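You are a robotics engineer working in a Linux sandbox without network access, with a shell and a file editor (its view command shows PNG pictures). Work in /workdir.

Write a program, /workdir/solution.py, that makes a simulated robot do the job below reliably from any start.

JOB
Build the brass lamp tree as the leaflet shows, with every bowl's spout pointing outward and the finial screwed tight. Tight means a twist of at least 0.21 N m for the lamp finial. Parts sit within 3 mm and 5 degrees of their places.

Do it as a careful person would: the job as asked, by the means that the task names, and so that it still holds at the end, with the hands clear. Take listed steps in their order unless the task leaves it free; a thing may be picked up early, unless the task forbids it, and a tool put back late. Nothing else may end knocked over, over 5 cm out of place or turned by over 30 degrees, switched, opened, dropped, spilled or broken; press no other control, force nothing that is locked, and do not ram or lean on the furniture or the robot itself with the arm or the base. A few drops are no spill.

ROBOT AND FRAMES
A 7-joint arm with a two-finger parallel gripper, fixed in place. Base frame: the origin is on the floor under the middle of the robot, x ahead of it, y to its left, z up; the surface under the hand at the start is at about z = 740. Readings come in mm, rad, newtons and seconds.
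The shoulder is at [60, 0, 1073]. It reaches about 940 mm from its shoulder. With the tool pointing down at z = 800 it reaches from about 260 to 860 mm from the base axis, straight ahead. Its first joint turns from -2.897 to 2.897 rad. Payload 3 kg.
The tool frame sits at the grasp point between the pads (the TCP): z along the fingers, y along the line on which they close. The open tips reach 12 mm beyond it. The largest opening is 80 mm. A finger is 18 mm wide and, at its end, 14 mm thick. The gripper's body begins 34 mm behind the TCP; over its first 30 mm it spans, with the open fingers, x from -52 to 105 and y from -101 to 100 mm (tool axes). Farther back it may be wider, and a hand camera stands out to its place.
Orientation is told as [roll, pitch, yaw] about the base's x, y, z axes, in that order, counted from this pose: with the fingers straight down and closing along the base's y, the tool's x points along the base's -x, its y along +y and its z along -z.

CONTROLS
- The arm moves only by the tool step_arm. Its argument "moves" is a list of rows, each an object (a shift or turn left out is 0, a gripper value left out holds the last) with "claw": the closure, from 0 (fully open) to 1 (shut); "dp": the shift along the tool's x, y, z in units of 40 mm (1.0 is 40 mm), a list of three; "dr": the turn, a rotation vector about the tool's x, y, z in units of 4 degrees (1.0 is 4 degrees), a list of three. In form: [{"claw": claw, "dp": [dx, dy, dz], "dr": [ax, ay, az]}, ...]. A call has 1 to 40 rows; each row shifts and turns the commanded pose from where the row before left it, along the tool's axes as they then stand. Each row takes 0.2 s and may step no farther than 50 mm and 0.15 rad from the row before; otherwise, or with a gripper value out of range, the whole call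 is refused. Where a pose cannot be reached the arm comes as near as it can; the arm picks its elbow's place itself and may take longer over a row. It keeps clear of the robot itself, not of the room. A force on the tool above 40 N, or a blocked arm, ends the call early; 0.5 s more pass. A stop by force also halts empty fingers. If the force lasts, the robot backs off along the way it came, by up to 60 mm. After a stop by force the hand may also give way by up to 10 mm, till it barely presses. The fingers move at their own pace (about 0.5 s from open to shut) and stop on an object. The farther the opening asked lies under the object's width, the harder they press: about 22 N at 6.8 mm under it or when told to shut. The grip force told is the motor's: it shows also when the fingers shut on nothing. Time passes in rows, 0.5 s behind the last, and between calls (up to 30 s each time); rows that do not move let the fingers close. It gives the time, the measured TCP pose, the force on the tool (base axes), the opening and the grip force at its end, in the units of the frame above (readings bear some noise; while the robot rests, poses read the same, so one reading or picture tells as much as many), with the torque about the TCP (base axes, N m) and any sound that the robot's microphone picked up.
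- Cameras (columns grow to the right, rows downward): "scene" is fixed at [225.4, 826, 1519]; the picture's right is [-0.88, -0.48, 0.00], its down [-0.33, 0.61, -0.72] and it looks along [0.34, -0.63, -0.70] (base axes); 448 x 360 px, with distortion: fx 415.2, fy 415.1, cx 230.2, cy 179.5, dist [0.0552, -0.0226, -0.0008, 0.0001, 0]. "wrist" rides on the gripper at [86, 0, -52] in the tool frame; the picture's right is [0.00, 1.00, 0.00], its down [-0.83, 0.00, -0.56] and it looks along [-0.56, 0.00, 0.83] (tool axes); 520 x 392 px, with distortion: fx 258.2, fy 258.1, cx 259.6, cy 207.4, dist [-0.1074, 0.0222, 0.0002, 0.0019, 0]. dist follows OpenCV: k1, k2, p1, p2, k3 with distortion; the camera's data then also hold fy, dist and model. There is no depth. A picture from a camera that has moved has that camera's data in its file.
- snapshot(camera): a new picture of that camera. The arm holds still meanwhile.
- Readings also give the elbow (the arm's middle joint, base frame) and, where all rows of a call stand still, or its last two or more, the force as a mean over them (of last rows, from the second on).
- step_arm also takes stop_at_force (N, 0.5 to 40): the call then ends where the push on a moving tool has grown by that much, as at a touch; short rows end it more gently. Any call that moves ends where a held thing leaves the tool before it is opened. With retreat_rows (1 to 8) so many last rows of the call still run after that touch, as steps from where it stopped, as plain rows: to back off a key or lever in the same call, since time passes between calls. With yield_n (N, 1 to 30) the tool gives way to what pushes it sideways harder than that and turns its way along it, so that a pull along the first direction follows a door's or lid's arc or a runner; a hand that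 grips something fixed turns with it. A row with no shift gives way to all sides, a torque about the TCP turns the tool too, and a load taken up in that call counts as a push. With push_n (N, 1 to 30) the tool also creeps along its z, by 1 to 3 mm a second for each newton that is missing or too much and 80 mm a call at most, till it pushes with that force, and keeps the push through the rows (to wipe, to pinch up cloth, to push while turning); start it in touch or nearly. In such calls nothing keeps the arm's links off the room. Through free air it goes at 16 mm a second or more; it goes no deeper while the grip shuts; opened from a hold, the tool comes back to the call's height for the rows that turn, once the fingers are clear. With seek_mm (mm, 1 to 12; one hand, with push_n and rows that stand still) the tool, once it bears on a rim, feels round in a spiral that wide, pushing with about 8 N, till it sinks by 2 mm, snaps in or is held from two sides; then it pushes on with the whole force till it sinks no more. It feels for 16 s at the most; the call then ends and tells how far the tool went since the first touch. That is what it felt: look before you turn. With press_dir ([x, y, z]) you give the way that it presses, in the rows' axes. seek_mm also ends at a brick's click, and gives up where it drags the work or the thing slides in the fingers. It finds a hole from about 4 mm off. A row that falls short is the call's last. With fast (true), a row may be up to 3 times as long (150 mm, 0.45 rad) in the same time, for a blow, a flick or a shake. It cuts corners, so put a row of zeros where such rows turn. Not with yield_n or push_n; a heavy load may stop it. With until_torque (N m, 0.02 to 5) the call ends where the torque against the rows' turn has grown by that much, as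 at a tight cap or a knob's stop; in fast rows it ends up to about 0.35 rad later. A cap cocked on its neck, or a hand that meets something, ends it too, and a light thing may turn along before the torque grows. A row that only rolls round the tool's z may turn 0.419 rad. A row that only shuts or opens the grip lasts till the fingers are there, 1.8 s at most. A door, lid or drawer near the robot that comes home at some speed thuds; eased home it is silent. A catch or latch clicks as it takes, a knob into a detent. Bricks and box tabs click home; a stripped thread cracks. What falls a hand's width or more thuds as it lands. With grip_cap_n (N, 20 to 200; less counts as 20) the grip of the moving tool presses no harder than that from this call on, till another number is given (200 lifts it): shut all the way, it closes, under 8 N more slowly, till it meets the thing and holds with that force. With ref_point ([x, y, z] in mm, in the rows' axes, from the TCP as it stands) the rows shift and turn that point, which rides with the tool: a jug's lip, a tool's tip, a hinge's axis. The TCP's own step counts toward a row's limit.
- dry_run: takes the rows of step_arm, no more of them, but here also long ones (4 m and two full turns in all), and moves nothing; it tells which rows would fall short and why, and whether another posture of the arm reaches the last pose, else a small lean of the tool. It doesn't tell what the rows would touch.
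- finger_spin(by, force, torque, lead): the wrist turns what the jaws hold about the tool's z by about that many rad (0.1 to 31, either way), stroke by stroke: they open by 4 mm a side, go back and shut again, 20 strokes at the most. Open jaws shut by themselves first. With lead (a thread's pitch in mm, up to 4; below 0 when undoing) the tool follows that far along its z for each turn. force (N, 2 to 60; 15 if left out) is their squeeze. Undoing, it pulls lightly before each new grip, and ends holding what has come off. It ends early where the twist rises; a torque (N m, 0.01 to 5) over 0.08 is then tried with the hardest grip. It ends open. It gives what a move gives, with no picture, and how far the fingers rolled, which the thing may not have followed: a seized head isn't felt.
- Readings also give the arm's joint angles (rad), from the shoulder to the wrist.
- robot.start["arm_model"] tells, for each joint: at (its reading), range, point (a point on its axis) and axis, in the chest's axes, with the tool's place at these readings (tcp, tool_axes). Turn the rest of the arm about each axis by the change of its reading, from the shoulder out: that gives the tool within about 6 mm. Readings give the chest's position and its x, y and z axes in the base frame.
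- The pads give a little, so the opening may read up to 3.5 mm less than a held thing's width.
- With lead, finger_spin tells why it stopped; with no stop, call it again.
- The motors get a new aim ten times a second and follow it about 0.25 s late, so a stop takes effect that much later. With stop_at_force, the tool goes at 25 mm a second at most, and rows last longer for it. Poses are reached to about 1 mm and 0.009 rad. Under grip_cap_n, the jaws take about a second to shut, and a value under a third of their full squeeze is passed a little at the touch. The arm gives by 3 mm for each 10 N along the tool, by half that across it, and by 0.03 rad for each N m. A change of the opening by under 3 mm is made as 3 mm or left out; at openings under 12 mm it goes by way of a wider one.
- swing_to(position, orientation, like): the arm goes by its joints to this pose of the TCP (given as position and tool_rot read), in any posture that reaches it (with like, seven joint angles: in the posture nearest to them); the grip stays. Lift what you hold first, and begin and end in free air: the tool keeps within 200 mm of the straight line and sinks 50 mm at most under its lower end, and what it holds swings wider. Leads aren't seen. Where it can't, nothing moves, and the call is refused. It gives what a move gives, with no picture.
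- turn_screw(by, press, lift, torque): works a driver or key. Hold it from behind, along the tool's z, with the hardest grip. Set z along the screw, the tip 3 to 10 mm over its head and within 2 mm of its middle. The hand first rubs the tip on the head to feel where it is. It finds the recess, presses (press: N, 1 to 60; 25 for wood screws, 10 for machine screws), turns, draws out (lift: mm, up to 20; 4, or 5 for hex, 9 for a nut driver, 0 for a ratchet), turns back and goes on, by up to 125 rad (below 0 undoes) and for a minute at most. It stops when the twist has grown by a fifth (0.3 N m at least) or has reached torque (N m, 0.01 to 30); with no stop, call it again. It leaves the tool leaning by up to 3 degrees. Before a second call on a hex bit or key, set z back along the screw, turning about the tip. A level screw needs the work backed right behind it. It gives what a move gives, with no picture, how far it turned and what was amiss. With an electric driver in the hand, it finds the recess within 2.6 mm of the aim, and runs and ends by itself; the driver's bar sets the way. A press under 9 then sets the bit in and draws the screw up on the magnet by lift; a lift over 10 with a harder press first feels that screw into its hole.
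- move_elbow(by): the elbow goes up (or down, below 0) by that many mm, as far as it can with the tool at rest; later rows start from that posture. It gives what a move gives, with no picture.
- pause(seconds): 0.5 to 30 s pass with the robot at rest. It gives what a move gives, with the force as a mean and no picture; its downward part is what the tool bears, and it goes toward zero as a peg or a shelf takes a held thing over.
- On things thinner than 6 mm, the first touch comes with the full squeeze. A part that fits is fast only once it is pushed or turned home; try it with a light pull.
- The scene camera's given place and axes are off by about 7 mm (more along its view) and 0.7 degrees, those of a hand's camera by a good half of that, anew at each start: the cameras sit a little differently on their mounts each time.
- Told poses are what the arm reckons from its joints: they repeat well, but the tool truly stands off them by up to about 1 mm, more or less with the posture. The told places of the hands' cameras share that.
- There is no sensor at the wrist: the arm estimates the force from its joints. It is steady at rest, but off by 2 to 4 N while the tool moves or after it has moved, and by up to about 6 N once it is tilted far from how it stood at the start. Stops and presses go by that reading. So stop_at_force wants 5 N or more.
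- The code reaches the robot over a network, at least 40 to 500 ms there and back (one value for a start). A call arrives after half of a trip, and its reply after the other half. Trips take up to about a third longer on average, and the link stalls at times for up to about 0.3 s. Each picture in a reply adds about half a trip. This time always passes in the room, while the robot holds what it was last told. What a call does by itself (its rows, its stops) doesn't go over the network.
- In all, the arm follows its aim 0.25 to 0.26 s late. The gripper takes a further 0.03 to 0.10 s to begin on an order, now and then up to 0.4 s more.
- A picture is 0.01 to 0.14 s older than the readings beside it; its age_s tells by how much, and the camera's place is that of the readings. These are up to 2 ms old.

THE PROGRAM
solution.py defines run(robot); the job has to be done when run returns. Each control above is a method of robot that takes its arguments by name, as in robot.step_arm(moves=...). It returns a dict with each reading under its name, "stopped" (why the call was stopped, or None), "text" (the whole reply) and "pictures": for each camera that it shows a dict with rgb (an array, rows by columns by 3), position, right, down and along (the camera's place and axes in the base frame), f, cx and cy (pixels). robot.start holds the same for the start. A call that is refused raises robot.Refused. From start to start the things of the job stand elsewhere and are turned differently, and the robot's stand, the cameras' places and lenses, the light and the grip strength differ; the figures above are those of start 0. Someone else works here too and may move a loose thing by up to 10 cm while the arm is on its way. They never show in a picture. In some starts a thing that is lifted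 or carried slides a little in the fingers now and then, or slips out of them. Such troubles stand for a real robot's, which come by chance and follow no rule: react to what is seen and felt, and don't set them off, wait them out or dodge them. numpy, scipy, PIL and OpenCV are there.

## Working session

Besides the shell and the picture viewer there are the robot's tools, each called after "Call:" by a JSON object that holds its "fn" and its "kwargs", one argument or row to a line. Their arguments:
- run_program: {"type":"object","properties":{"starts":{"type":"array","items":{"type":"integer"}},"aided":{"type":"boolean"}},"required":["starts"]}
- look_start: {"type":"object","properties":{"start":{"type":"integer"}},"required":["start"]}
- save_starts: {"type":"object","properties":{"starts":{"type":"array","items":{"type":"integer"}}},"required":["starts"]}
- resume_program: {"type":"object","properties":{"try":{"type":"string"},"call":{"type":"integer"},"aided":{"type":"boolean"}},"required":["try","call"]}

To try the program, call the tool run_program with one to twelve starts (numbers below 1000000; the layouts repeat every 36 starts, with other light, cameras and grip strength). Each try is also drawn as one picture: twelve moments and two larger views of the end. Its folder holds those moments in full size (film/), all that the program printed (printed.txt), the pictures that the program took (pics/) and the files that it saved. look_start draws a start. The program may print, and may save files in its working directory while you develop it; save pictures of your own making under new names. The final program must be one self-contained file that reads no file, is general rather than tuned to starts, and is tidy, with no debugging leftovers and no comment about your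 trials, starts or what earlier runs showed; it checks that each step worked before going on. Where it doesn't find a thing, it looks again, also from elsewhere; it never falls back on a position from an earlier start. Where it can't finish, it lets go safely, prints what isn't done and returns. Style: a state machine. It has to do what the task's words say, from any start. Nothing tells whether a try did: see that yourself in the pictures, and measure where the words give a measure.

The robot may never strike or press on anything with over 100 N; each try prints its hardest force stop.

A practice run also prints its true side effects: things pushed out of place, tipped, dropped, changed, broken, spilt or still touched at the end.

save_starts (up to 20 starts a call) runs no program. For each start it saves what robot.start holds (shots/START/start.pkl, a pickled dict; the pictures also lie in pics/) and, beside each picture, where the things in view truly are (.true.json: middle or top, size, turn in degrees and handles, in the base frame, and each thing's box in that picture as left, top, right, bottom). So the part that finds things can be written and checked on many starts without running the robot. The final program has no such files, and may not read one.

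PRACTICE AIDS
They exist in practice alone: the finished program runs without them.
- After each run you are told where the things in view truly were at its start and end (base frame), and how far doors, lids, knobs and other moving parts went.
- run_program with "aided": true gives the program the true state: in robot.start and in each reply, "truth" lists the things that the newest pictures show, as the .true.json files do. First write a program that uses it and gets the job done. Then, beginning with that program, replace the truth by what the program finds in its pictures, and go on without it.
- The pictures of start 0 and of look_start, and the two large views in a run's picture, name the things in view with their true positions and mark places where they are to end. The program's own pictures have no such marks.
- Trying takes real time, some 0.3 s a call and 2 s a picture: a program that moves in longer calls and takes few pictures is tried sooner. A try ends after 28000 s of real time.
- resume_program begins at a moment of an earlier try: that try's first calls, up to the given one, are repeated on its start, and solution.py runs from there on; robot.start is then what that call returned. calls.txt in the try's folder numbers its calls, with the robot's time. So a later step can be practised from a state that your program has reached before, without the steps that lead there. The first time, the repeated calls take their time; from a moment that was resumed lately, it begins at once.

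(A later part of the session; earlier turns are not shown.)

```bash
cd /workdir; cat src/50_arm.py src/60_room.py src/70_travel.py
```

```text
# --------------------------------------------------------------------------
# The arm: its joints, and the calls that move it.
# --------------------------------------------------------------------------
WIDEST = 80.0


class Joints:
    """Forward and inverse kinematics, for many poses at a time."""

    def __init__(self, start):
        model = start['arm_model']
        chest = pose(start['chest position'], np.array(start['chest axes']).T)
        self.zero = np.array(model['at'])
        self.points = apply(chest, model['point'])
        self.axes = unit(np.array(model['axis']) @ chest[:3, :3].T)
        self.tool = chest @ pose(model['tcp'], Rotation.from_matrix(np.array(model['tool_axes']).T).as_matrix())
        self.low, self.high = (np.array(model['range']) + [0.08, -0.08]).T
        self.low[3] = 0.6       # keeps the elbow from stretching
        self.shoulder = self.points[0]

    def forward(self, angles):
        """Tool poses, and each joint's point and axis."""
        frames, points, axes = np.tile(np.eye(4), (len(angles), 1, 1)), [], []
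        for point, axis, change in zip(self.points, self.axes, (angles - self.zero).T):
            points.append(frames[:, :3, :3] @ point + frames[:, :3, 3])
            axes.append(frames[:, :3, :3] @ axis)
            link = np.tile(np.eye(4), (len(angles), 1, 1))
            link[:, :3, :3] = Rotation.from_rotvec(change[:, None] * axis).as_matrix()
            link[:, :3, 3] = point - link[:, :3, :3] @ point
            frames = frames @ link
        return frames @ self.tool, np.stack(points, 1), np.stack(axes, 1)

    def strain(self, angles):
        """Grows from 0 as joints near their ends, and as the elbow and the forearm roll aside."""
        room = np.minimum(angles - self.low, self.high - angles)
        return (np.maximum(1 - room / 0.45, 0) ** 2).sum(-1) + 0.25 * angles[..., 2] ** 2 + 0.1 * angles[..., 4] ** 2

    def inverse(self, goals, seeds=None, rounds=40):
        """Joint angles for tool poses, and which poses they reach. Without seeds, easy postures are sought."""
        goals = np.asarray(goals)
        angles = self.first_guess(goals) if seeds is None else np.array(seeds, float)
        for count in range(rounds):
            tools, points, axes = self.forward(angles)
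            twist = Rotation.from_matrix(goals[:, :3, :3] @ tools[:, :3, :3].transpose(0, 2, 1)).as_rotvec()
            error = np.c_[(goals - tools)[:, :3, 3] / 300, twist]
            slopes = np.concatenate([np.cross(axes, tools[:, None, :3, 3] - points) / 300, axes], 2)
            back = slopes @ np.linalg.inv(slopes.transpose(0, 2, 1) @ slopes + 2e-3 * np.eye(6))
            change = (back @ error[..., None])[..., 0]
            if seeds is None and count < rounds - 8:
                nudged = angles[:, None] + 1e-3 * np.eye(7)
                wish = -80 * (self.strain(nudged) - self.strain(angles)[:, None])[..., None]
                change += (wish - back @ (slopes.transpose(0, 2, 1) @ wish))[..., 0]
            change /= np.maximum(np.abs(change).max(1, keepdims=True) / 0.4, 1)
            angles = np.clip(angles + change, self.low, self.high)
        return angles, np.abs(error).max(1) < 2e-3

    def first_guess(self, goals):
        bearing = heading((goals[:, :3, 3] - 200 * goals[:, :3, 2] - self.shoulder).T)
        roll = wrap(bearing - heading(goals[:, :3, 1].T) + np.pi / 2 - self.middle_roll) + self.middle_roll
        angles = np.tile([0, 0.3, 0, 1.9, 0, 0.95, 0], (len(goals), 1))
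        angles[:, 0], angles[:, 6] = bearing, roll
        return angles

    @property
    def middle_roll(self):
        return (self.low[6] + self.high[6]) / 2


class Arm:
    def __init__(self, robot):
        self.robot, self.claw = robot, 0.0
        self.joints = Joints(robot.start)
        self.lens = Lens(robot.start['pictures']['wrist'])
        self.note(robot.start)

    def note(self, reply, aim=None):
        """Takes in the readings of a reply. The aim is the commanded pose, if the call ran to its end."""
        self.tool = pose(reply['position'], Rotation.from_euler('xyz', reply['tool_rot']).as_matrix() @ TOOL_DOWN)
        self.angles, self.width = np.array(reply['joint angles']), reply['grip_width']
        self.stopped, self.clock = reply['stopped'], reply['clock']
        kept = aim is not None and not self.stopped and gap(aim, self.tool)[0] < 6
        self.aim, self.settled = aim if kept else self.tool, False

    def line(self, goal, step=20.0, rest=3, about=np.zeros(3), **options):
        """Goes straight to a pose, at step mm a row. The point 'about' of the tool frame is the one to go straight."""
        start, end = self.aim @ pose(about), goal @ pose(about)
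        distance, angle = gap(start, end)
        count = int(max(distance / step, angle / min(0.12, step / 100))) + 1
        poses = [between(start, end, k / count) @ pose(-about) for k in range(count + 1)] + [goal] * rest
        rows = [inverse(a) @ b for a, b in zip(poses, poses[1:])]
        rows = [{'claw': self.claw, 'dp': (row[:3, 3] / 40).tolist(),
                 'dr': (turn_vector(row[:3, :3]) / (4 * DEG)).tolist()} for row in rows]
        for first in range(0, len(rows), 40):
            reply = self.robot.step_arm(moves=rows[first:first + 40], **options)
            self.note(reply, poses[min(first + 40, len(rows))])
            if self.stopped:
                return False
        self.settled = rest >= 3
        return True

    def home_in(self, goal):
        """Goes to a pose and takes out what friction in the joints leaves over."""
        reached = self.line(goal, step=10)
        for _ in range(3):
            distance, angle = gap(goal, self.tool)
            if not reached or distance > 6 or (distance < 0.3 and angle < 0.3 * DEG):
                break
            reached = self.line(goal @ inverse(self.tool) @ self.aim)
        return reached

    def swing(self, goal, angles):
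        orientation = Rotation.from_matrix(goal[:3, :3] @ TOOL_DOWN).as_euler('xyz')
        self.note(self.robot.swing_to(position=goal[:3, 3].tolist(), orientation=orientation.tolist(),
                                      like=angles.tolist()), goal)
        return not self.stopped

    def grip(self, width):
        claw = float(np.clip(1 - width / WIDEST, 0, 1))
        if claw != self.claw:
            self.claw = claw
            self.note(self.robot.step_arm(moves=[{'claw': claw}] * 3), self.aim)
            self.settled = True

    def seek(self, reach):
        """Presses the held part down lightly and feels round for the way in."""
        self.note(self.robot.step_arm(moves=[{'claw': self.claw}] * 5, push_n=8, seek_mm=reach,
                                      press_dir=(-self.aim[2, :3]).tolist()))

    def spin(self, angle, torque):
        """Screws in what stands between the fingers. Tells how far they rolled, and whether the twist rose to the torque."""
        reply = self.robot.finger_spin(by=angle, force=15, torque=torque, lead=THREAD_PITCH)
        self.note(reply)
        self.claw = 1 - self.width / WIDEST
        twisted = 'twist' in (self.stopped or '')
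        if self.stopped and not twisted:
            raise Trouble('the fingers were stopped at the finial')
        return reply.get('fingers rolled', 0), twisted

    def rest(self, seconds=0.5):
        self.note(self.robot.pause(seconds=seconds), self.aim)
        self.settled = True

    def look(self):
        if not self.settled:
            self.rest()
        return View(self.lens, self.robot.snapshot(camera='wrist')['pictures']['wrist'], self.tool, self.width)


# --------------------------------------------------------------------------
# Keeping clear of things. Moving bodies are boxes or balls, obstacles are points and solid blocks.
# --------------------------------------------------------------------------
HAND_BOXES = np.array([
    [(-21, -102, -62), (21, 102, -34)], [(-27, -102, -78), (27, 102, -62)], [(-32, -102, -107), (32, 102, -78)],
    [(-52, -17, -82), (-20, 17, -40)], [(20, -8, -98), (60, 8, -74)], [(58, -8, -88), (80, 8, -63)],
    [(74, -16, -85), (92, 16, -52)], [(88, -16, -76), (106, 16, -43)],
    [(-48, -48, -150), (48, 48, -107)], [(-32, -92, -148), (32, 92, -107)], [(-52, -52, -270), (52, 52, -150)]], float)
FINGER_BOXES = np.array([[(-9, 0, -7), (9, 14.5, 12)], [(-10, 7, -14), (10, 20, -6)],
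                         [(-10.5, 11, -22), (10.5, 26, -14)], [(-10.5, 0, -34), (10.5, 26, -21)]], float)
LINK_RADIUS = 62.0
BOARD_SIDE, BOARD_THICKNESS = 280.0, 16.0


def hand_boxes(width):
    finger = FINGER_BOXES + EY * width / 2
    return np.vstack([HAND_BOXES, finger, np.sort(finger * [1, -1, 1], axis=1)])


def into(frames, points):
    """Points of the base frame as each of many frames has them."""
    return (points - frames[:, None, :3, 3]) @ frames[:, :3, :3]


def box_distance(points, boxes):
    """From points to the nearest of some boxes; below 0 inside."""
    points = points.astype(np.float32)
    nearest = np.full(points.shape[:-1], 1e4, np.float32)
    for low, high in boxes.astype(np.float32):
        x, y, z = (np.maximum(low[k] - points[..., k], points[..., k] - high[k]) for k in range(3))
        outside = np.sqrt(np.maximum(x, 0) ** 2 + np.maximum(y, 0) ** 2 + np.maximum(z, 0) ** 2)
        nearest = np.minimum(nearest, outside + np.minimum(np.maximum(np.maximum(x, y), z), 0))
    return nearest


class Obstacle:
    CELL = 30.0

    def __init__(self, points, least, easy, block=None):
        """Nothing may come nearer than 'least'; from 'easy' on, the distance doesn't matter."""
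        self.points, self.least, self.easy, self.block = points, least, easy, block
        cells, index = np.unique(np.floor(points / self.CELL), axis=0, return_inverse=True)
        self.clumps = [points[index.ravel() == k] for k in range(len(cells))]
        self.centres = np.array([clump.mean(0) for clump in self.clumps])
        self.radii = np.array([np.linalg.norm(clump - clump.mean(0), axis=1).max() for clump in self.clumps])

    @classmethod
    def solid(cls, frame, low, high, least, easy, spacing=7.0):
        corners = cuboid(low, high)
        edges = [np.linspace(a, b, int(np.linalg.norm(b - a) / spacing) + 2)
                 for a, b in itertools.combinations(corners, 2) if (a != b).sum() == 1]
        return cls(apply(frame, np.vstack(edges)), least, easy, (inverse(frame), np.array([[low, high]], float)))

    def from_block(self, points):
        return box_distance(apply(self.block[0], points), self.block[1])

    def from_boxes(self, frames, boxes, enough):
        """Distance from boxes that ride with each of the frames, as far as it is under 'enough'."""
        distance = np.full(len(frames), float(enough))
        if self.block:
            corners = np.vstack([cuboid(*box) for box in boxes])
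            placed = corners @ frames[:, :3, :3].transpose(0, 2, 1) + frames[:, None, :3, 3]
            distance = np.minimum(distance, self.from_block(placed).min(1))
        spots = frames[:, :3, 3]
        away = box_distance(self.centres, np.array([[spots.min(0), spots.max(0)]]))
        near = np.flatnonzero(away < np.linalg.norm(boxes, axis=2).max() + self.CELL + enough)
        close = box_distance(into(frames, self.centres[near]), boxes) - self.radii[near] < distance[:, None]
        for clump, rows in zip(near, close.T):
            rows = np.flatnonzero(rows & (distance > 0))
            if len(rows):
                distance[rows] = np.minimum(distance[rows], box_distance(into(frames[rows], self.clumps[clump]), boxes).min(1))
        return distance

    def from_balls(self, centres):
        spaces = np.linalg.norm(centres[..., None, :] - self.centres, axis=-1) - self.radii
        distance = spaces.min(-1)
        return (np.minimum(distance, self.from_block(centres)) if self.block else distance).min(1) - LINK_RADIUS

    def cost(self, distance, extra):
        room = (distance - extra - self.least) / (self.easy - self.least)
        return np.where(room < 0, np.inf, np.maximum(1 - room, 0) ** 2)


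def crowding(obstacles, paths, boxes, extra=0.0):
    """For each path of frames: 0 where the boxes stay well clear, more as they come near, infinite if too near."""
    total = np.zeros(len(paths))
    for obstacle in obstacles:
        alive = np.flatnonzero(np.isfinite(total))
        if len(alive):
            distance = obstacle.from_boxes(paths[alive].reshape(-1, 4, 4), boxes, obstacle.easy + extra)
            total[alive] += obstacle.cost(distance.reshape(len(alive), -1).min(1), extra)
    return total


def link_crowding(obstacles, joints, angles, extra=0.0):
    """The same for the forearm and the wrist in some postures."""
    _, points, axes = joints.forward(angles)
    elbow, wrist = points[:, 3], points[:, 5]
    balls = [wrist + share * (elbow - wrist) for share in (0, 0.2, 0.4, 0.7, 1)]
    balls += [wrist + side * 45 * axes[:, 5] for side in (-1, 1)]
    return sum(obstacle.cost(obstacle.from_balls(np.stack(balls, 1)), extra) for obstacle in obstacles)


def sweep(frames, shift, spacing=16.0):
    """For each frame, the path along a straight shift (one for all, or one for each)."""
    shares = np.linspace(0, 1, int(np.linalg.norm(shift, axis=-1).max() / spacing) + 2)
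    paths = np.repeat(np.asarray(frames)[:, None], len(shares), 1)
    paths[..., :3, 3] += shares[:, None] * shift[..., None, :]
    return paths


# --------------------------------------------------------------------------
# Getting the hand from place to place.
# --------------------------------------------------------------------------
APPROACH = 45.0     # the hand comes and goes straight over this distance
FINGER_ROOM = 5.0   # the least by which the fingers open beyond a part's width


class Trouble(Exception):
    """A step did not go as planned."""


class Unreachable(Trouble):
    """There is no way to a pose; the arm has not moved."""


class Pilot:
    SWING_ROOM = 18.0   # swings keep this much more distance
    CRUISE = 125.0      # and this height over the table

    def __init__(self, arm, scene):
        self.arm, self.scene, self.joints = arm, scene, arm.joints
        self.held = None    # the part in the fingers, and its pose in the tool frame
        self.grip = np.eye(4)

    def postures(self, tools, obstacles, shift=None):
        """Joint angles for tool poses (at the end of a straight shift, if given) and what they cost."""
        angles, reached = self.joints.inverse(tools)
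        cost = self.joints.strain(angles) + link_crowding(obstacles, self.joints, angles)
        if shift is not None:
            first = angles
            angles, also = self.joints.inverse(sweep(tools, shift, 1e4)[:, -1], first, 14)
            reached &= also & (np.abs(angles - first).max(1) < 0.35 + np.linalg.norm(shift, axis=-1) / 200)
            cost = np.maximum(cost, self.joints.strain(angles) + link_crowding(obstacles, self.joints, angles))
        return angles, np.where(reached, cost, np.inf)

    def path_is_clear(self, tools, angles=None, extra=0.0):
        obstacles = self.scene.obstacles(without=[self.held])
        cost = crowding(obstacles, tools[None], hand_boxes(self.arm.width), extra)[0]
        if self.held and np.isfinite(cost):
            cost += crowding(obstacles, (tools @ self.grip)[None], self.held.kind.boxes, extra)[0]
        if angles is not None:
            cost += link_crowding(obstacles, self.joints, angles, extra / 2).max()
        return np.isfinite(cost)

    def joint_path(self, start, end):
        angles = np.linspace(start, end, int(np.abs(end - start).max() / 0.035) + 3)
        return self.joints.forward(angles)[0], angles

    def swing_is_clear(self, start, end):
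        return self.path_is_clear(*self.joint_path(start, end), self.SWING_ROOM)

    def raised(self, tool, angles, height):
        """The pose over a tool pose at a height, drawn in where the arm can't reach it, and its posture."""
        rise = height - tool[2, 3]
        if rise < 10:
            return tool, angles
        inward = unit((self.joints.shoulder - tool[:3, 3]) * [1, 1, 0])
        for pull in (0, 0.4, 0.8, -0.4):
            path = sweep([tool], rise * (EZ + pull * inward))[0]
            over, reached = self.joints.inverse(path[-1:], [angles], 20)
            if reached[0] and np.abs(over[0] - angles).max() < 0.35 + rise / 200 and self.path_is_clear(path[1:], None, -1):
                return path[-1], over[0]
        return None

    def travel(self, goal, angles):
        """Up, across by the joints, and down again, no higher than the things in the way demand."""
        lowest = max(min(self.arm.tool[2, 3], goal[2, 3]), self.scene.table + self.CRUISE)
        for by_middle, height in itertools.product((False, True), np.arange(lowest, lowest + 401, 50)):
            start = self.raised(self.arm.aim, self.arm.angles, height)
            end = start and self.raised(goal, angles, height)
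            if not end:
                continue
            stops = [start[1], end[1]]
            if by_middle:
                stops.insert(1, np.array([(start[1][0] + end[1][0]) / 2, -0.15, 0, 2.0, 0, 1.2, (start[1][6] + end[1][6]) / 2]))
            if all(self.swing_is_clear(a, b) for a, b in zip(stops, stops[1:])):
                if start[0] is not self.arm.aim:
                    self.go(start[0], step=35, rest=0)
                for stop in stops[1:-1]:
                    self.swing(self.joints.forward(stop[None])[0][0], stop)
                self.swing(*end)
                if end[0] is not goal:
                    self.go(goal, step=20)
                return
        raise Unreachable('there is no free way for the arm')

    def swing(self, goal, angles, depth=0):
        """Swings by the joints, in shorter stretches where the tool would stray far from the straight line."""
        tools, stops = self.joint_path(self.arm.angles, angles)
        spots = tools[:, :3, 3]
        stray = np.linalg.norm(spots - np.linspace(spots[0], spots[-1], len(spots)), axis=1).max()
        if stray < 150 and spots[:, 2].min() > min(spots[0, 2], spots[-1, 2]) - 35:
            try:
                if not self.arm.swing(goal, angles):
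                    raise Trouble('the arm was stopped on its way')
                return
            except self.arm.robot.Refused:
                pass
        if depth >= 3:
            raise Trouble('the arm refuses the way')
        half = len(stops) // 2
        self.swing(tools[half], stops[half], depth + 1)
        self.swing(goal, angles, depth + 1)

    def go(self, goal, **options):
        if not self.arm.line(goal, **options):
            raise Trouble('the arm was stopped on its way')

    def goes_straight(self, goal):
        """Whether the straight way to a pose is free and within reach."""
        tools = np.array([between(self.arm.aim, goal, share) for share in np.linspace(0, 1, 12)])
        return self.joints.inverse(tools[-1:], [self.arm.angles], 20)[1][0] and self.path_is_clear(tools[1:], None, 2)

    def reach(self, goal, angles):
        """Goes straight if the goal is near, the way free and the posture alike, else travels."""
        distance, angle = gap(self.arm.aim, goal)
        if distance < 160 and angle < 50 * DEG and np.abs(angles - self.arm.angles).max() < 1.0 and self.goes_straight(goal):
            self.go(goal, step=25)
        else:
            self.travel(goal, angles)

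    def reach_pose(self, goal):
        angles, cost = self.postures([goal], self.scene.obstacles([self.held]))
        if np.isinf(cost[0]):
            raise Unreachable('a pose is out of reach')
        self.reach(goal, angles[0])

    def dropped(self):
        return self.arm.width < 2

    def rise(self):
        """Lifts the hand straight up over the lamp's height, or as far as nothing known is in the way."""
        fixed, boxes = self.scene.lamp() + self.scene.furniture, hand_boxes(self.arm.width)
        path = sweep([self.arm.aim], EZ * max(self.scene.table + ROD_TOP + 80 - self.arm.aim[2, 3], 0), 10)[0]
        free = np.isfinite(crowding(fixed, path[:, None], boxes, -2)) & self.joints.inverse(path)[1]
        self.arm.line(path[np.argmin(np.r_[True, True, free[2:], False]) - 1], step=15)

    def set_down(self, taken):
        """Lowers the held part until it touches: on a free spot if it can, with the hand leaning as it did at 'taken'."""
        shoulder, boxes = self.joints.shoulder, hand_boxes(self.arm.width + 12)

        def lowest(spot, axes):
            corners = np.vstack([cuboid(*box) for box in boxes]) @ axes.T
            return pose([*spot[:2], self.scene.table + 2.5 - corners[:, 2].min()], axes)

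        for spot, swerve in itertools.product(self.scene.free_spots(self.held, shoulder), (0, 60, -60, 120, -120, 180)):
            about = heading(spot - shoulder) - heading(taken[:3, 3] - shoulder) + swerve * DEG
            path = sweep([lowest(spot, turn(EZ * about) @ taken[:3, :3])], 70 * EZ)
            if np.isfinite(crowding(self.scene.obstacles([self.held]), path, boxes)[0]):
                with contextlib.suppress(Unreachable):
                    self.reach_pose(path[0, -1])
                    break
        self.arm.line(lowest(self.arm.aim[:3, 3], self.arm.aim[:3, :3]), step=3, stop_at_force=7)

    def opening(self, path, width, without):
        """The widest opening, round a part of some width, that leaves the hand room along a path."""
        obstacles = self.scene.obstacles([without])
        rooms = np.array([16, 12, 8, FINGER_ROOM])
        costs = [crowding(obstacles, path[None], hand_boxes(width + room))[0] - room / 25 for room in rooms]
        return min(width + (rooms[np.argmin(costs)] if np.isfinite(min(costs)) else FINGER_ROOM), WIDEST)

    def view_of(self, target, distances, slopes, unlike=(), without=(), sides=np.arange(0, 360, 20) * DEG, slope_cost=0.25):
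        """Takes a picture of a point from a free, near place, from another side than the views 'unlike'.
        Distances and slopes (degrees down) are in the order of liking."""
        choices = list(itertools.product(enumerate(distances), enumerate(slopes), sides))
        tools = np.array([looking(target, distance, side, slope * DEG) for (_, distance), (_, slope), side in choices])
        cost = np.array([0.5 * a + slope_cost * b for (a, _), (b, _), _ in choices])
        eyes = (tools @ CAMERA_IN_TOOL)[:, :3, 3]
        for view in unlike:
            apart = np.arccos(np.clip(unit(eyes - target) @ unit(view.camera[:3, 3] - target), -1, 1))
            cost += 6 * np.maximum(1 - apart / (40 * DEG), 0)
        for obstacle in self.scene.lamp([part for part in self.scene.built if part not in without]):
            if self.scene.foot not in without or obstacle is not self.scene.foot.made:
                cost += 2.5 * hidden_share(obstacle.points[::3], eyes, target)
        obstacles = self.scene.obstacles()
        cost += 0.3 * crowding(obstacles, tools[:, None], hand_boxes(self.arm.width), self.SWING_ROOM + 2)
        best = np.argsort(cost)[:120]
        angles, strain = self.postures(tools[best], obstacles)
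        cost = cost[best] + strain + 0.25 * np.abs(angles - self.arm.angles).max(1)
        for choice in np.argsort(cost)[:4]:
            if np.isfinite(cost[choice]):
                try:
                    self.reach(tools[best[choice]], angles[choice])
                    return self.arm.look()
                except Unreachable:
                    continue
        raise Unreachable('there is no place to look from')

    def views_of(self, count, target, distances, slopes, without):
        """Pictures of a point from several sides."""
        views = []
        for _ in range(count):
            views.append(self.view_of(target, distances, slopes, views, without))
        return views


def looking(target, distance, side, slope):
    """The tool pose whose camera looks at a point from the heading 'side', down by 'slope'."""
    tool = hand((0, 0, 0), side, slope - 55.8 * DEG)
    camera = tool @ CAMERA_IN_TOOL
    return shifted(tool, target - camera[:3, 2] * distance - camera[:3, 3])


def hidden_share(points, eyes, target):
    """Roughly how much of a small thing at the target these points hide from each eye."""
    lines = unit(eyes - target)
    along = lines @ (points - target).T
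    aside = np.sqrt(np.maximum(((points - target) ** 2).sum(1) - along ** 2, 0))
    return np.minimum(((along > 20) & (aside < 26)).sum(1) / 20, 1)
```

```bash
cd /workdir; cat src/75_planner.py; cat src/65_scene.py
```

```text
# --------------------------------------------------------------------------
# Choosing a grasp that works both where a part lies and where it is to go.
# --------------------------------------------------------------------------
MOST_LEAN = 72 * DEG


class Move(typing.NamedTuple):
    cost: float
    part: Part
    hold: Grasp
    places: list


def way_out(tools):
    """The direction nearest to straight up that runs along the pads."""
    across = tools[..., :3, 1]
    return unit(EZ - across * across[..., 2:])


def suited(holds, places):
    """The holds with which the hand comes from above at one of the places."""
    upward = np.array([place.frame[2, :3] for place in places])
    return [hold for hold in holds if (upward @ hold.tool[:3, 2]).min() < -np.cos(MOST_LEAN)]


class Planner:
    DETOUR = 4.0    # the cost of setting a part down to take it anew

    def __init__(self, pilot):
        self.pilot, self.scene = pilot, pilot.scene

    def access(self, part, frames, holds, built, rise=APPROACH, wanted=True):
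        """What it costs to bring the hand to a part and away again: a table by its frames and the holds."""
        frames = np.asarray(frames)
        tools = frames[:, None] @ np.array([hold.tool for hold in holds])
        widths = np.broadcast_to([hold.width for hold in holds], tools.shape[:2])
        usable = wanted & (-tools[..., 2, 2] > np.cos(MOST_LEAN)) & (np.abs(tools[..., 2, 1]) < np.sin(25 * DEG))
        cost = np.where(usable, 1 + tools[..., 2, 2] + 6 * tools[..., 2, 1] ** 2, np.inf)
        obstacles, lamp = self.scene.obstacles([part], built), self.scene.lamp([other for other in built if other is not part])
        for width in np.unique(widths[usable]):
            boxes, rows = hand_boxes(width + FINGER_ROOM), np.nonzero(usable & (widths == width))
            paths = sweep(tools[rows], way_out(tools[rows]) * rise)
            extra = crowding(obstacles, paths, boxes)
            alive = np.isfinite(extra)
            if alive.any():
                extra[alive] += 0.3 * crowding(lamp, sweep(paths[alive, -1], 200 * EZ, 30), boxes)
            if alive.any() and part is not self.pilot.held:
                past_part = np.linalg.inv(frames)[rows[0][alive], None] @ paths[alive, :4]
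                extra[alive] += 0.3 * crowding([part.kind.alone], past_part, boxes)
            cost[rows] += extra
        rows = np.nonzero(np.isfinite(cost))
        if len(rows[0]):
            cost[rows] += self.pilot.postures(tools[rows], obstacles, way_out(tools[rows]) * rise)[1]
        return cost

    def placing(self, part, places, holds, built):
        """The same for places. Where the rod is in the hand's way, a part is let go early and slides down the rest.
        Gives the costs, and how far it slides."""
        entry, own = places[0].entry, np.array([[place.cost] for place in places])
        cost = np.full((len(places), len(holds)), np.inf)
        slides = np.zeros(cost.shape)
        for slide in [0, *np.arange(6, entry - 35, 6)]:
            frames = [shifted(place.frame, slide * EZ) for place in places]
            higher = self.access(part, frames, holds, built, max(APPROACH, entry - slide + 10), np.isinf(cost)) + own + slide / 8
            slides[higher < cost] = slide
            cost = np.minimum(cost, higher)
            if cost.min() < 1 + slide / 8:
                break
        return cost, slides

    def targets(self, kind, built):
        """A kind's seats. A bowl may also go into its ring askew, to be turned there."""
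        seats = self.scene.seats(kind, built)
        askew = [seat._replace(frame=seat.frame @ spin(angle * DEG), cost=2.5) for seat in seats for angle in (-45, 45)]
        return seats + askew if isinstance(kind, Bowl) else seats

    def takeable(self, part, holds, built, places=None, most=40):
        """The best holds on a part, with their costs. Those that can't suit the places are left out."""
        holds = suited(holds, places) if places else holds
        cost = self.access(part, [part.frame], holds, built)[0] + [hold.cost for hold in holds] if holds else np.zeros(0)
        best = [k for k in np.argsort(cost) if np.isfinite(cost[k])]
        best = best[:most // 2] + best[most // 2::len(best) // most * 2 + 1]
        return [holds[k] for k in best], cost[best]

    def any_holds(self, part):
        """The best holds with which a part can be lifted at all, with their costs."""
        holds, cost = self.takeable(part, part.kind.holds, self.scene.built, most=12)
        if holds and cost[0] < 3 or isinstance(part.kind, Cross):
            return holds, cost
        return self.takeable(part, holds + part.kind.pinches(part.frame), self.scene.built, most=12)

    def direct(self, part, places, built, holds=None):
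        """The best move of a part to one of the places, or None."""
        holds, taking = self.takeable(part, holds or part.kind.holds, built, places)
        if holds:
            cost = taking + self.placing(part, places, holds, built)[0].min(0)
            if np.isfinite(cost.min()):
                return Move(cost.min(), part, holds[cost.argmin()], places)
        return None

    def table_places(self, part, spot, frame):
        """Ways to set a part down on a spot: much as it lies at 'frame', or more upright."""
        kind = part.kind
        lying, roll = min(kind.tilts, key=lambda rest: abs(rest - tilt(frame))), -heading(-frame[2, :2])
        return [Place(kind.resting(spot, side * DEG, rest, roll if rest else 0))
                for rest in kind.tilts[kind.tilts <= lying] for side in range(0, 360, 20)]

    def aside(self, part, later):
        """The best move to a free spot from where the part can be mounted once the parts 'later' are on the lamp."""
        if part.upturned:
            return self.flip(part)
        holds, taking = self.any_holds(part)
        targets, moves = self.targets(part.kind, later), []
        for spot in self.scene.free_spots(part, self.pilot.joints.shoulder) if holds else []:
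            places = self.table_places(part, spot, part.frame)
            there = taking + self.placing(part, places, holds, self.scene.built)[0]
            onward = self.onward(part, places, np.isfinite(there.min(1)), targets, later)
            cost = self.DETOUR + there + onward[:, None]
            if np.isfinite(cost.min()):
                moves.append(Move(cost.min(), part, holds[cost.min(0).argmin()],
                                  [place._replace(cost=extra) for place, extra in zip(places, onward)]))
            if moves and (len(moves) == 3 or moves[-1].cost < self.DETOUR + 5):
                break
        return min(moves, key=lambda move: move.cost, default=None)

    def onward(self, part, places, wanted, targets, later):
        """For each place on the table, what it will cost to mount the part from there."""
        cost = np.full(len(places), np.inf)
        for lying in {round(tilt(place.frame), 2) for place, ok in zip(places, wanted) if ok}:
            rows = [k for k, place in enumerate(places) if wanted[k] and round(tilt(place.frame), 2) == lying]
            up = places[rows[0]].frame[2, :3]
            holds = [hold for hold in suited(suited(part.kind.holds, targets), [places[rows[0]]]) if abs(up @ hold.tool[:3, 1]) < 0.1]
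            holds = sorted(holds, key=lambda hold: hold.cost + up @ hold.tool[:3, 2])[:60]
            taking = self.access(part, [places[k].frame for k in rows], holds, later) + [hold.cost for hold in holds]
            best = [k for k in np.argsort(taking.min(0))[:24] if np.isfinite(taking[:, k].min())]
            if best:
                cost[rows] = (taking[:, best] + self.placing(part, targets, [holds[k] for k in best], later)[0].min(0)).min(1)
        return cost

    def flip(self, part):
        """A move that stands an upturned bowl on its edge, from where it rolls onto its side."""
        for spot in self.scene.free_spots(part, self.pilot.joints.shoulder):
            places = [Place(part.kind.resting(spot + 2 * EZ, side * DEG, lying * DEG, roll * DEG),
                            cost=(lying - 85) / 10 + ((roll - 180) / 70) ** 2)
                      for side in range(0, 360, 30) for lying in (85, 92, 99) for roll in range(75, 286, 15)]
            move = self.direct(part, places, self.scene.built, part.kind.peg_holds)
            if move:
                return move._replace(cost=move.cost + 2 * self.DETOUR)
        return None

    def adjusting(self, part):
        """A move that brings a part of the lamp to its seat without lifting it off, or None."""
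        seat = self.scene.seat_of(part)
        holds, taking = self.takeable(part, part.kind.holds, self.scene.built)
        if holds:
            frames = [between(part.frame, seat.frame, share) for share in (0.33, 0.67, 1)]
            cost = taking + self.access(part, frames, holds, self.scene.built).max(0)
            if np.isfinite(cost.min()):
                return Move(cost.min(), part, holds[cost.argmin()], [seat])
        return None

    def making_room(self, part):
        """A move that takes a neighbour out of the way of a part, or None."""
        near = [other for other in self.scene.loose if other is not part and np.linalg.norm(other.middle - part.middle) < 200]
        for other in sorted(near, key=lambda other: np.linalg.norm(other.middle - part.middle))[:3]:
            self.scene.loose.remove(other)
            helps = self.flip(part) if part.upturned else self.any_holds(part)[0]
            self.scene.loose.append(other)
            move = helps and self.aside(other, self.scene.lamp_before(other.kind))
            if move:
                return move
        return None

    def next_move(self, part):
        """The best move that brings a part onto the lamp or nearer to that, or None."""
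        move = None if part.upturned else self.direct(part, self.targets(part.kind, self.scene.built), self.scene.built)
        if move and move.cost < self.DETOUR + 4:
            return move
        moves = filter(None, [move, self.aside(part, self.scene.built)])
        return min(moves, key=lambda move: move.cost, default=None) or self.making_room(part)

    def clearing(self, part):
        """A move that takes a part away from where the growing lamp would hem it in, or None if there is no need."""
        if np.linalg.norm((part.middle - self.scene.foot.middle)[:2]) > 260:
            return None
        later = self.scene.lamp_before(part.kind)
        stay = None if part.upturned else self.direct(part, self.targets(part.kind, later), later)
        if stay and stay.cost < self.DETOUR + 3:
            return None
        move = self.aside(part, later)
        if stay:
            return move if move and move.cost < stay.cost + 1 else None
        return move or self.making_room(part)


# --------------------------------------------------------------------------
# What the program knows about the table and the things on it.
# --------------------------------------------------------------------------
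LEAFLET_WIDTH, LEAFLET_LENGTH, LEAFLET_LEAN = 420.0, 297.0, 27 * DEG
LEAFLET_SHAPE = Shape([(cuboid((0, -0.5, 0), (1, -0.3, 0.25)) + [0, across, up]) * [1, LEAFLET_WIDTH, LEAFLET_LENGTH]
                       for across in np.arange(5) / 5 for up in np.arange(4) / 4])     # in tiles, as some may lie behind a camera


class Part:
    def __init__(self, kind, frame, support=0.0):
        self.kind, self.frame, self.support = kind, frame, support
        self.made_for = self.made = None

    @property
    def middle(self):
        return apply(self.frame, self.kind.shape.middle * EZ)

    @property
    def drawn(self):
        return self.kind.shape, self.frame

    @property
    def upturned(self):
        return isinstance(self.kind, Bowl) and tilt(self.frame) > 130 * DEG

    def obstacle(self, least=1.5, easy=9.0):
        if self.made_for is None or self.made_for[0] is not self.frame or self.made_for[1] != least:
            self.made_for = self.frame, least
            self.made = Obstacle(apply(self.frame, self.kind.shape.skin()), least, easy)
        return self.made


class Place(typing.NamedTuple):
    frame: np.ndarray       # where a part is to be
    base: Part = None       # the foot or the cross that takes it; None on the table
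    entry: float = 0.0      # how far above that the two meet
    cost: float = 0.0


class Scene:
    def __init__(self):
        self.table, self.outline = 740.0, np.zeros((0, 3))
        self.foot = self.leaflet = None
        self.clamped = False                      # whether the finial holds the crosses fast
        self.boards, self.loose, self.built = [], [], []
        self.furniture, self.unknown = [], []     # obstacles that stay; those that haven't been looked at yet

    def furnish(self):
        """Makes the obstacles that stay where they are."""
        self.furniture = [Obstacle.solid(pose(EZ * self.table), (-2e3, -2e3, -100), (2e3, 2e3, 0), 1.8, 6, 5e3)]
        half = BOARD_SIDE / 2
        self.furniture += [Obstacle.solid(board, (-half, -half, -BOARD_THICKNESS), (half, half, 0), 1.8, 6)
                           for board in self.boards]
        if self.leaflet is not None:
            self.furniture.append(Obstacle.solid(self.leaflet, (0, -LEAFLET_WIDTH / 2, 0),
                                                 (150, LEAFLET_WIDTH / 2, LEAFLET_LENGTH), 7, 35, 12))

    def stand_foot(self, frame):
        """Takes the height of the table and the boards from a pose of the foot."""
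        self.foot.frame, self.table = frame, frame[2, 3]
        self.boards = [shifted(board, EZ * (self.table + BOARD_THICKNESS - board[2, 3])) for board in self.boards]
        self.furnish()

    def move_lamp(self, frame):
        """Gives the foot another pose. The parts on it go along."""
        motion = frame @ inverse(self.foot.frame)
        for part in [self.foot, *self.built]:
            part.frame = motion @ part.frame

    def turn_cross(self, cross, frame):
        """Gives a cross on the rod the heading of a pose. Its bowls go along."""
        vector = (heading(frame[:3, 0]) - heading(cross.frame[:3, 0])) * EZ
        for part in self.built:
            if part is cross or isinstance(part.kind, Bowl) and part.kind.cross is cross.kind:
                part.frame = turned(part.frame, vector, self.foot.frame[:3, 3])

    def all_of(self, kind):
        return [part for part in self.built + self.loose if part.kind is kind]

    def next_kind(self):
        """The kind whose turn it is, or None if all parts are on the lamp."""
        return next((kind for kind in KINDS if sum(part.kind is kind for part in self.built) < kind.count), None)

    def forget(self, part):
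        for parts in self.built, self.loose:
            if part in parts:
                parts.remove(part)

    def lamp(self, built=None):
        if self.foot is None:
            return []
        return [part.obstacle(4.0, 16.0) for part in [self.foot, *(self.built if built is None else built)]]

    def obstacles(self, without=(), built=None):
        built = [part for part in (self.built if built is None else built) if part not in without]
        return self.furniture + self.unknown + self.lamp(built) + [part.obstacle() for part in self.loose if part not in without]

    def drawn(self, without=()):
        """Shapes and poses of what may hide other things in a picture."""
        things = [part.drawn for part in [self.foot, *self.built, *self.loose] if part and part not in without]
        return things if self.leaflet is None else things + [(LEAFLET_SHAPE, self.leaflet)]

    def ground(self, spots, margin=0.0):
        """Height of the table or the board under some spots."""
        spots = np.asarray(spots, float)
        height = np.full(spots.shape[:-1], self.table)
        for board in self.boards:
            on_board = np.abs(apply(inverse(board), spots)[..., :2]).max(-1) < BOARD_SIDE / 2 + margin
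            height = np.where(on_board, board[2, 3], height)
        return height

    def blocks(self, found):
        """Obstacles for things that have been sighted but not looked at yet."""
        return [Obstacle.solid(pose([*spot[:2], self.ground(spot, 20)]), (-25, -25, 0), (25, 25, 50), 2, 10) for spot, _ in found]

    def bearing(self, spots, kind):
        """The least and the greatest height at which a part at these spots may have its lowest point."""
        reach = kind.shape.radius
        sunk = PEG if isinstance(kind, Bowl) else 0
        return np.maximum(self.ground(spots, -reach) - sunk, self.table), self.ground(spots, reach / 3)

    def seats(self, kind, built):
        """Where on the lamp a part may go, with the parts 'built' on it."""
        if isinstance(kind, Bowl):
            cross = next(part for part in built if part.kind is kind.cross)
            frames = [cross.frame @ spin(k * np.pi / 2) @ pose((cross.kind.span, 0, kind.seat)) for k in range(4)]
            return [Place(frame, cross, PEG) for frame in frames if all(gap(frame, part.frame)[0] > 20 for part in built)]
        turns = kind.hole_turn + np.arange(4) * np.pi / 2 if isinstance(kind, Cross) else np.arange(0, 360, 15) * DEG
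        frames = [self.foot.frame @ pose(EZ * kind.seat) @ spin(angle) for angle in turns]
        if kind is STEM:
            frames += [frame @ pose(2 * kind.shape.middle) @ spin(np.pi, EX) for frame in frames]
        return [Place(frame, self.foot, ROD_TOP - kind.seat) for frame in frames]

    def seat_of(self, part):
        """The seat that a part on the lamp is in."""
        seats = self.seats(part.kind, [other for other in self.built if other is not part])
        return min(seats, key=lambda seat: gap(seat.frame, part.frame)[0] + gap(seat.frame, part.frame)[1])

    def in_seat(self, part):
        """The pose that a part of the lamp has down in its seat, turned as it is."""
        return self.seat_of(part).frame @ spin(self.turn_of(part) if part.kind.symmetry else 0)

    def is_seated(self, part):
        """Whether a part of the lamp is down in its seat. The finial may be anywhere on its thread."""
        offset = (part.frame - self.seat_of(part).frame)[:3, 3]
        return np.linalg.norm(offset[:2]) < 6 and offset[2] < 3 and abs(part.frame[2, 2]) > np.cos(5 * DEG)

    def turn_of(self, part):
        """By how much a part of the lamp is turned against its seat."""
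        return wrap(heading(part.frame[:3, 0]) - heading(self.seat_of(part).frame[:3, 0]))

    def lamp_before(self, kind):
        """The parts that will be on the lamp when a kind's turn comes."""
        built = []
        for earlier in KINDS[:KINDS.index(kind)]:
            built += [Part(earlier, seat.frame) for seat in self.seats(earlier, built)[:earlier.count]]
        return built

    def free_spots(self, part, shoulder):
        """Some spots of the table with the most room round them, in easy reach."""
        reach, bearing = np.mgrid[330:660:20, -np.pi:np.pi:3 * DEG].reshape(2, -1)
        spots = np.c_[shoulder[0] + reach * np.cos(bearing), shoulder[1] + reach * np.sin(bearing), np.full(len(reach), self.table)]
        outline = self.outline[:, :2].astype(np.float32)
        rooms = [[cv2.pointPolygonTest(outline, spot.tolist(), True) - 25 for spot in spots[:, :2]]]
        rooms += [obstacle.from_block(spots) for obstacle in self.furniture[1:]]
        rooms += [np.linalg.norm((spots - other.middle)[:, :2], axis=1) - (160 if other is self.foot else other.kind.shape.radius)
                  for other in [self.foot, *self.loose] if other is not part]
        room = np.min(rooms, axis=0) - np.abs(part.kind.shape.points[:, :2]).max()
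        worth = np.minimum(room, 80) - np.abs(reach - 470) / 12 - np.linalg.norm(spots - part.middle, axis=1) / 25
        chosen = []
        for k in np.argsort(-worth):
            if room[k] > 8 and len(chosen) < 6 and all(np.linalg.norm(spots[k] - spot) > 70 for spot in chosen):
                chosen.append(spots[k])
        return chosen
```

```bash
cd /workdir; cat src/80_builder.py | head -270
```

```text
# --------------------------------------------------------------------------
# The job, as a state machine. Each state is a method that returns the next state.
# --------------------------------------------------------------------------
SURVEY = [(450, 0, 80), (450, -45, 80), (760, -39, 70), (760, -13, 70), (760, 13, 70), (760, 39, 70), (450, 45, 80)]
SPOUT_ERROR = 2.5 * DEG     # a bowl that is turned by more than this is put right
RING_ERROR = 1.3            # and so is a cross whose play has let its rings stray by more than this
TIGHT, TUG = 0.26, 0.4      # N m: the twist that has to be felt at the finial, and that of two tugs for good measure
SHORT_SPIN = 1.5            # rad; longer spins on a finial that is home would walk the lamp out of the fingers
TIME_LIMIT = 5400.0         # s


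class GiveUp(Exception):
    """A step has failed too often."""


class Builder:
    def __init__(self, robot):
        self.arm, self.scene = Arm(robot), Scene()
        self.pilot = Pilot(self.arm, self.scene)
        self.planner = Planner(self.pilot)
        camera = robot.start['pictures']['scene']
        watched = camera['position'] + camera['along'] * (self.scene.table - camera['position'][2]) / camera['along'][2]
        self.ahead = heading(watched - self.arm.joints.shoulder)
        self.tries = collections.Counter()
        self.finger_views = []
        self.views, self.searched = [], []      # the newest pictures of the table, and the spots in them looked at closely
        self.misses = 0                         # how many of those spots held no part
        self.roomy = set()                      # parts that the lamp will not hem in
        self.inspected = self.twist_felt = self.tight = False
        self.move = self.place = None           # the move under way, and where it ends
        self.taken = np.eye(4)                  # the tool's pose as it took the part
        self.slide = 0.0                        # how high over its place the part is let go

    def run(self):
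        state = self.calibrate
        try:
            while state:
                if self.arm.clock > TIME_LIMIT:
                    raise GiveUp('as it takes too long')
                try:
                    state = state()
                except (Trouble, self.arm.robot.Refused) as trouble:
                    self.count('getting on after "%s"' % trouble, 8)
                    state = self.recover
        except GiveUp as reason:
            self.give_up(reason)

    def count(self, step, most):
        """Counts the tries at a step while the lamp stays as it is."""
        key = step, len(self.scene.built)
        self.tries[key] += 1
        if self.tries[key] > most:
            raise GiveUp(step)
        return self.tries[key]

    def tried(self, step):
        return self.tries[step, len(self.scene.built)]

    def over_table(self, reach, bearing):
        return self.arm.joints.shoulder * [1, 1, 0] + level(self.ahead + bearing) * reach + EZ * self.scene.table

    # ---- finding things

    def calibrate(self):
        """Finds how the camera sits on the hand, from pictures of the fingers."""
        arm, views = self.arm, []
        self.scene.furnish()
        self.pilot.go(shifted(arm.aim, EZ * max(self.scene.table + 305 - arm.aim[2, 3], 0)), step=30, rest=0)
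        self.pilot.reach_pose(hand(self.over_table(330, 0) + 270 * EZ, self.ahead + np.pi, 20 * DEG))
        for width in (15, 45, WIDEST):
            arm.grip(width)
            views.insert(0, arm.look())
        calibrate(arm.lens, views, reaches=(20, 16, 12, 8, 6, 4, 3, 2, 1.5))
        self.finger_views = views
        return self.survey

    def survey(self):
        """Looks over the whole table, each time from other places."""
        scene, again = self.scene, self.count('finding all parts', 10) - 1
        self.views, self.searched, self.misses, self.inspected = [], [], 0, False
        self.arm.grip(WIDEST)
        for reach, bearing, slope in SURVEY:
            bearing = (bearing + (0, 12, -12)[again % 3]) * DEG
            target = self.over_table(reach - 50 * (again % 2), bearing)
            with contextlib.suppress(Unreachable):
                self.pilot.reach_pose(looking(target, 410, self.ahead + bearing + np.pi, slope * DEG))
                self.views.append(self.arm.look())
        find_furniture(scene, self.views)
        if scene.built:
            self.views += self.pilot.views_of(4, scene.foot.frame[:3, 3], (300, 340), (40, 48, 56), scene.built + [scene.foot])
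        scene.loose = [part for part in scene.loose if is_there(scene, self.views, part)]
        return self.examine if scene.built else self.sight_foot

    def sight_foot(self):
        """Finds the foot exactly, first from above and then from lower down, and the turn of its square rod."""
        scene, views = self.scene, []

        def view_of_rod(distances, slopes, unlike, **options):
            view = self.pilot.view_of(apply(scene.foot.frame, 140 * EZ), distances, slopes, unlike, [scene.foot], **options)
            if fit(FOOT_SHAPE, scene.foot.frame, [view], (3, 3, 2, 0.3, 0.3, 0.05))[1] < SEEN:
                raise Trouble('the foot is not where it was')
            return view

        view_of_rod((240, 270), (62, 70), ())
        for _ in range(3):
            views.append(view_of_rod((170, 200), (42, 35, 50), views))
        foot = fit(FOOT_SHAPE, scene.foot.frame, views, (3, 3, 2, 0.05, 0.05, 0.05))[0]
        foot, support = best_fit(rod_shape(SHOULDER), [foot @ spin(angle * DEG) for angle in range(0, 90, 6)], views,
                                 (0.5, 0.5, 0.1, 0.02, 0.02, 5), (3, 2, 1.5))
        if support < SEEN:
            raise Trouble('the rod is not where the foot is')
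        scene.stand_foot(calibrate(self.arm.lens, self.finger_views, views, pose(foot[:3, 3]) @ spin(heading(foot[:3, 0]))))
        for _ in range(3):
            corners, views = heading(scene.foot.frame[:3, 0]) + np.arange(45, 360, 90) * DEG, []
            for _ in corners:
                views.append(view_of_rod((135, 155, 180), (33, 40, 47), views, sides=corners))
            angle = np.median([rod_turn(view, scene.foot.frame) for view in views])
            scene.foot.frame = scene.foot.frame @ spin(angle)
            if abs(angle) < 2 * DEG:
                break
        return self.examine

    def examine(self):
        """Takes a close look at the nearest thing that is not yet known."""
        scene = self.scene
        wanted = [kind for kind in KINDS if len(scene.all_of(kind)) < kind.count]
        found = sightings(scene, self.views, wanted, self.searched)
        scene.unknown = scene.blocks(found)
        if not found or self.misses > 8:
            return self.survey if wanted and self.tried('finding all parts') < 3 else self.choose
        spot, kinds = min(found, key=lambda sighting: np.linalg.norm(sighting[0] - self.arm.tool[:3, 3]))
        distances = (210, 260) if isinstance(kinds[0], Cross) else (150, 190, 240)
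        self.searched.append(spot)
        self.arm.grip(WIDEST)
        part = None
        with contextlib.suppress(Unreachable):
            views = [self.pilot.view_of(spot, distances, (75, 85, 62, 50))]
            for slopes in (45, 55, 38, 70), (38, 45, 55, 70):
                views.append(self.pilot.view_of(spot, distances, slopes, views))
                part, sure = identify(scene, views, spot, kinds)
                if sure:
                    break
        if part:
            scene.loose.append(part)
        self.misses += not part
        return self.examine

    def lose(self, part, view):
        """A part is not where it was thought to be: the search begins with this view."""
        self.count('keeping track of the ' + part.kind.name, 10)
        self.inspected &= part not in self.scene.built
        self.scene.forget(part)
        self.views, self.searched, self.misses = [view], [], 0
        return self.examine

    # ---- bringing a part to its place

    def choose(self):
        """Decides what to do next. Before the lamp grows, it clears away the parts that the lamp would hem in."""
        scene, kind = self.scene, self.scene.next_kind()
        if scene.built and not self.inspected:
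            return self.inspect
        if kind is None:
            return self.finish if self.tight else self.check_finial
        if not scene.built:
            for part in sorted(scene.loose, key=lambda part: np.linalg.norm(part.middle - scene.foot.middle)):
                if part.kind is not WIDE and part not in self.roomy and self.tried('moving parts aside') < 12:
                    self.move = self.planner.clearing(part)
                    if self.move:
                        self.count('moving parts aside', 12)
                        return self.pick
                    self.roomy.add(part)
        parts = sorted((part for part in scene.loose if part.kind is kind), key=lambda part: -tilt(part.frame))
        if not parts:
            return self.survey
        self.count('mounting the ' + kind.name, 14)
        self.move = next(filter(None, map(self.planner.next_move, parts)), None)
        if not self.move:
            scene.loose = [part for part in scene.loose if part not in parts]
            raise Trouble('there is no way to take the ' + kind.name)
        return self.pick

    def pick(self):
        """Looks at the part once more from just above, and closes the fingers on it."""
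        arm, pilot, scene, part, hold = self.arm, self.pilot, self.scene, self.move.part, self.move.hold
        tool = part.frame @ hold.tool
        out = way_out(tool)
        arm.grip(pilot.opening(sweep([tool], out * APPROACH)[0], hold.width, part))
        pilot.reach_pose(shifted(tool, out * APPROACH))
        view = arm.look()
        seen = settle(scene, part.kind, part.frame, [view], (2, 2, 0.3, 1, 1, 1), 0, [part])
        shift = seen.middle - part.middle
        if seen.support < SEEN or np.linalg.norm(shift) > 4 or part.kind.turned_by(seen.frame, part.frame) > 10 * DEG:
            return self.lose(part, view)
        part.frame = shifted(part.frame, shift * [1, 1, 0]) if isinstance(part.kind, Bowl) else seen.frame
        tool = shifted(tool, shift * [1, 1, 0])
        strays = scene.blocks(sightings(scene, [view], [BRASS, COPPER], self.searched))
        if np.isinf(crowding(strays, sweep([tool], out * APPROACH), hand_boxes(arm.width))[0]) and not self.tried('finding strays'):
            self.count('finding strays', 1)
            return self.survey
        pilot.go(shifted(tool, out * 28), step=15, rest=0)
        arm.home_in(shifted(tool, out * 28))
        if arm.line(shifted(arm.aim, -out * 28), step=5, stop_at_force=12) or gap(arm.tool, tool)[0] < 3:
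            arm.grip(0)
        if arm.claw < 1 or not max(hold.width - 14, 3) < arm.width < hold.width + 5:
            arm.grip(view.width)
            pilot.go(shifted(tool, out * APPROACH))
            return self.lose(part, arm.look())
        pilot.held, pilot.grip, self.taken = part, inverse(arm.tool) @ part.frame, arm.tool
        if part in scene.built:
            return self.adjust
        scene.forget(part)
        pilot.go(shifted(arm.aim, out * (APPROACH + 10)), step=12)
        self.feel(arm.look(), 0.7)
        return self.carry

    def feel(self, view, sag):
        """Finds how the part sits between the fingers, and tells whether it has slid in them."""
        pilot, kind = self.pilot, self.pilot.held.kind
        if pilot.dropped():
            raise Trouble('the %s has slipped out' % kind.name)
        frame, support = find_in_fingers(kind, pilot.grip, view, sag)
        if support < SEEN:
            raise Trouble('the %s has turned in the fingers' % kind.name)
        distance, angle = gap(view.tool @ pilot.grip @ pose(kind.shape.middle), frame @ pose(kind.shape.middle))
        pilot.grip = inverse(view.tool) @ frame
        return distance > 2.5 or angle > 5 * DEG

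    def carry(self):
        """Takes the part to the best of its places for the way it sits in the fingers."""
        pilot, part = self.pilot, self.pilot.held
        hold = Grasp(inverse(pilot.grip), self.arm.width + 1, 0)
        spots = self.scene.free_spots(part, pilot.joints.shoulder)
        for places in [self.move.places] + [self.planner.table_places(part, spot, part.frame) for spot in spots]:
            cost, slides = self.planner.placing(part, places, [hold], self.scene.built)
            if np.isfinite(cost.min()):
                self.place, self.slide = places[cost.argmin()], slides.flat[cost.argmin()]
                pilot.reach_pose(self.tool_at(self.place.entry + (25 if self.place.base else APPROACH)))
                return self.aim
        raise Trouble('there is no place for the ' + part.kind.name)

    def tool_at(self, height):
        """The tool's pose with the held part so high over its place."""
        return shifted(self.place.frame, height * EZ) @ inverse(self.pilot.grip)

    def aim(self):
        """Looks at the part, and at what is to take it."""
        scene, kind = self.scene, self.pilot.held.kind
        self.count('aiming the ' + kind.name, 20)
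        if self.place.base:
            self.place = min(self.move.places, key=lambda place: sum(gap(place.frame, self.place.frame)))
            self.pilot.go(self.lookout(), step=12)
        view, place = self.arm.look(), self.place
        if self.feel(view, 2):
            return self.carry
        if place.base:
            find = find_rod if place.base is scene.foot else find_cross
            base, support = find(scene, place.base, [view], [(kind.shape, view.tool @ self.pilot.grip)])
            if support < 0.22:
                raise Trouble('the %s is not where it was' % place.base.kind.name)
            self.place = place._replace(frame=base @ inverse(place.base.frame) @ place.frame)
            if isinstance(kind, Bowl) and support > 0.45:
                scene.turn_cross(place.base, base)
                self.move = self.move._replace(places=self.planner.targets(kind, scene.built))
        return self.lower

    def lookout(self):
        """A pose near the way in from which the camera sees it past the held part; the rod, from the side."""
        pilot, place, on_rod = self.pilot, self.place, self.place.base is self.scene.foot
        mouth = apply(place.base.frame, ROD_TOP * EZ) if on_rod else apply(place.frame, PEG * EZ)
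```

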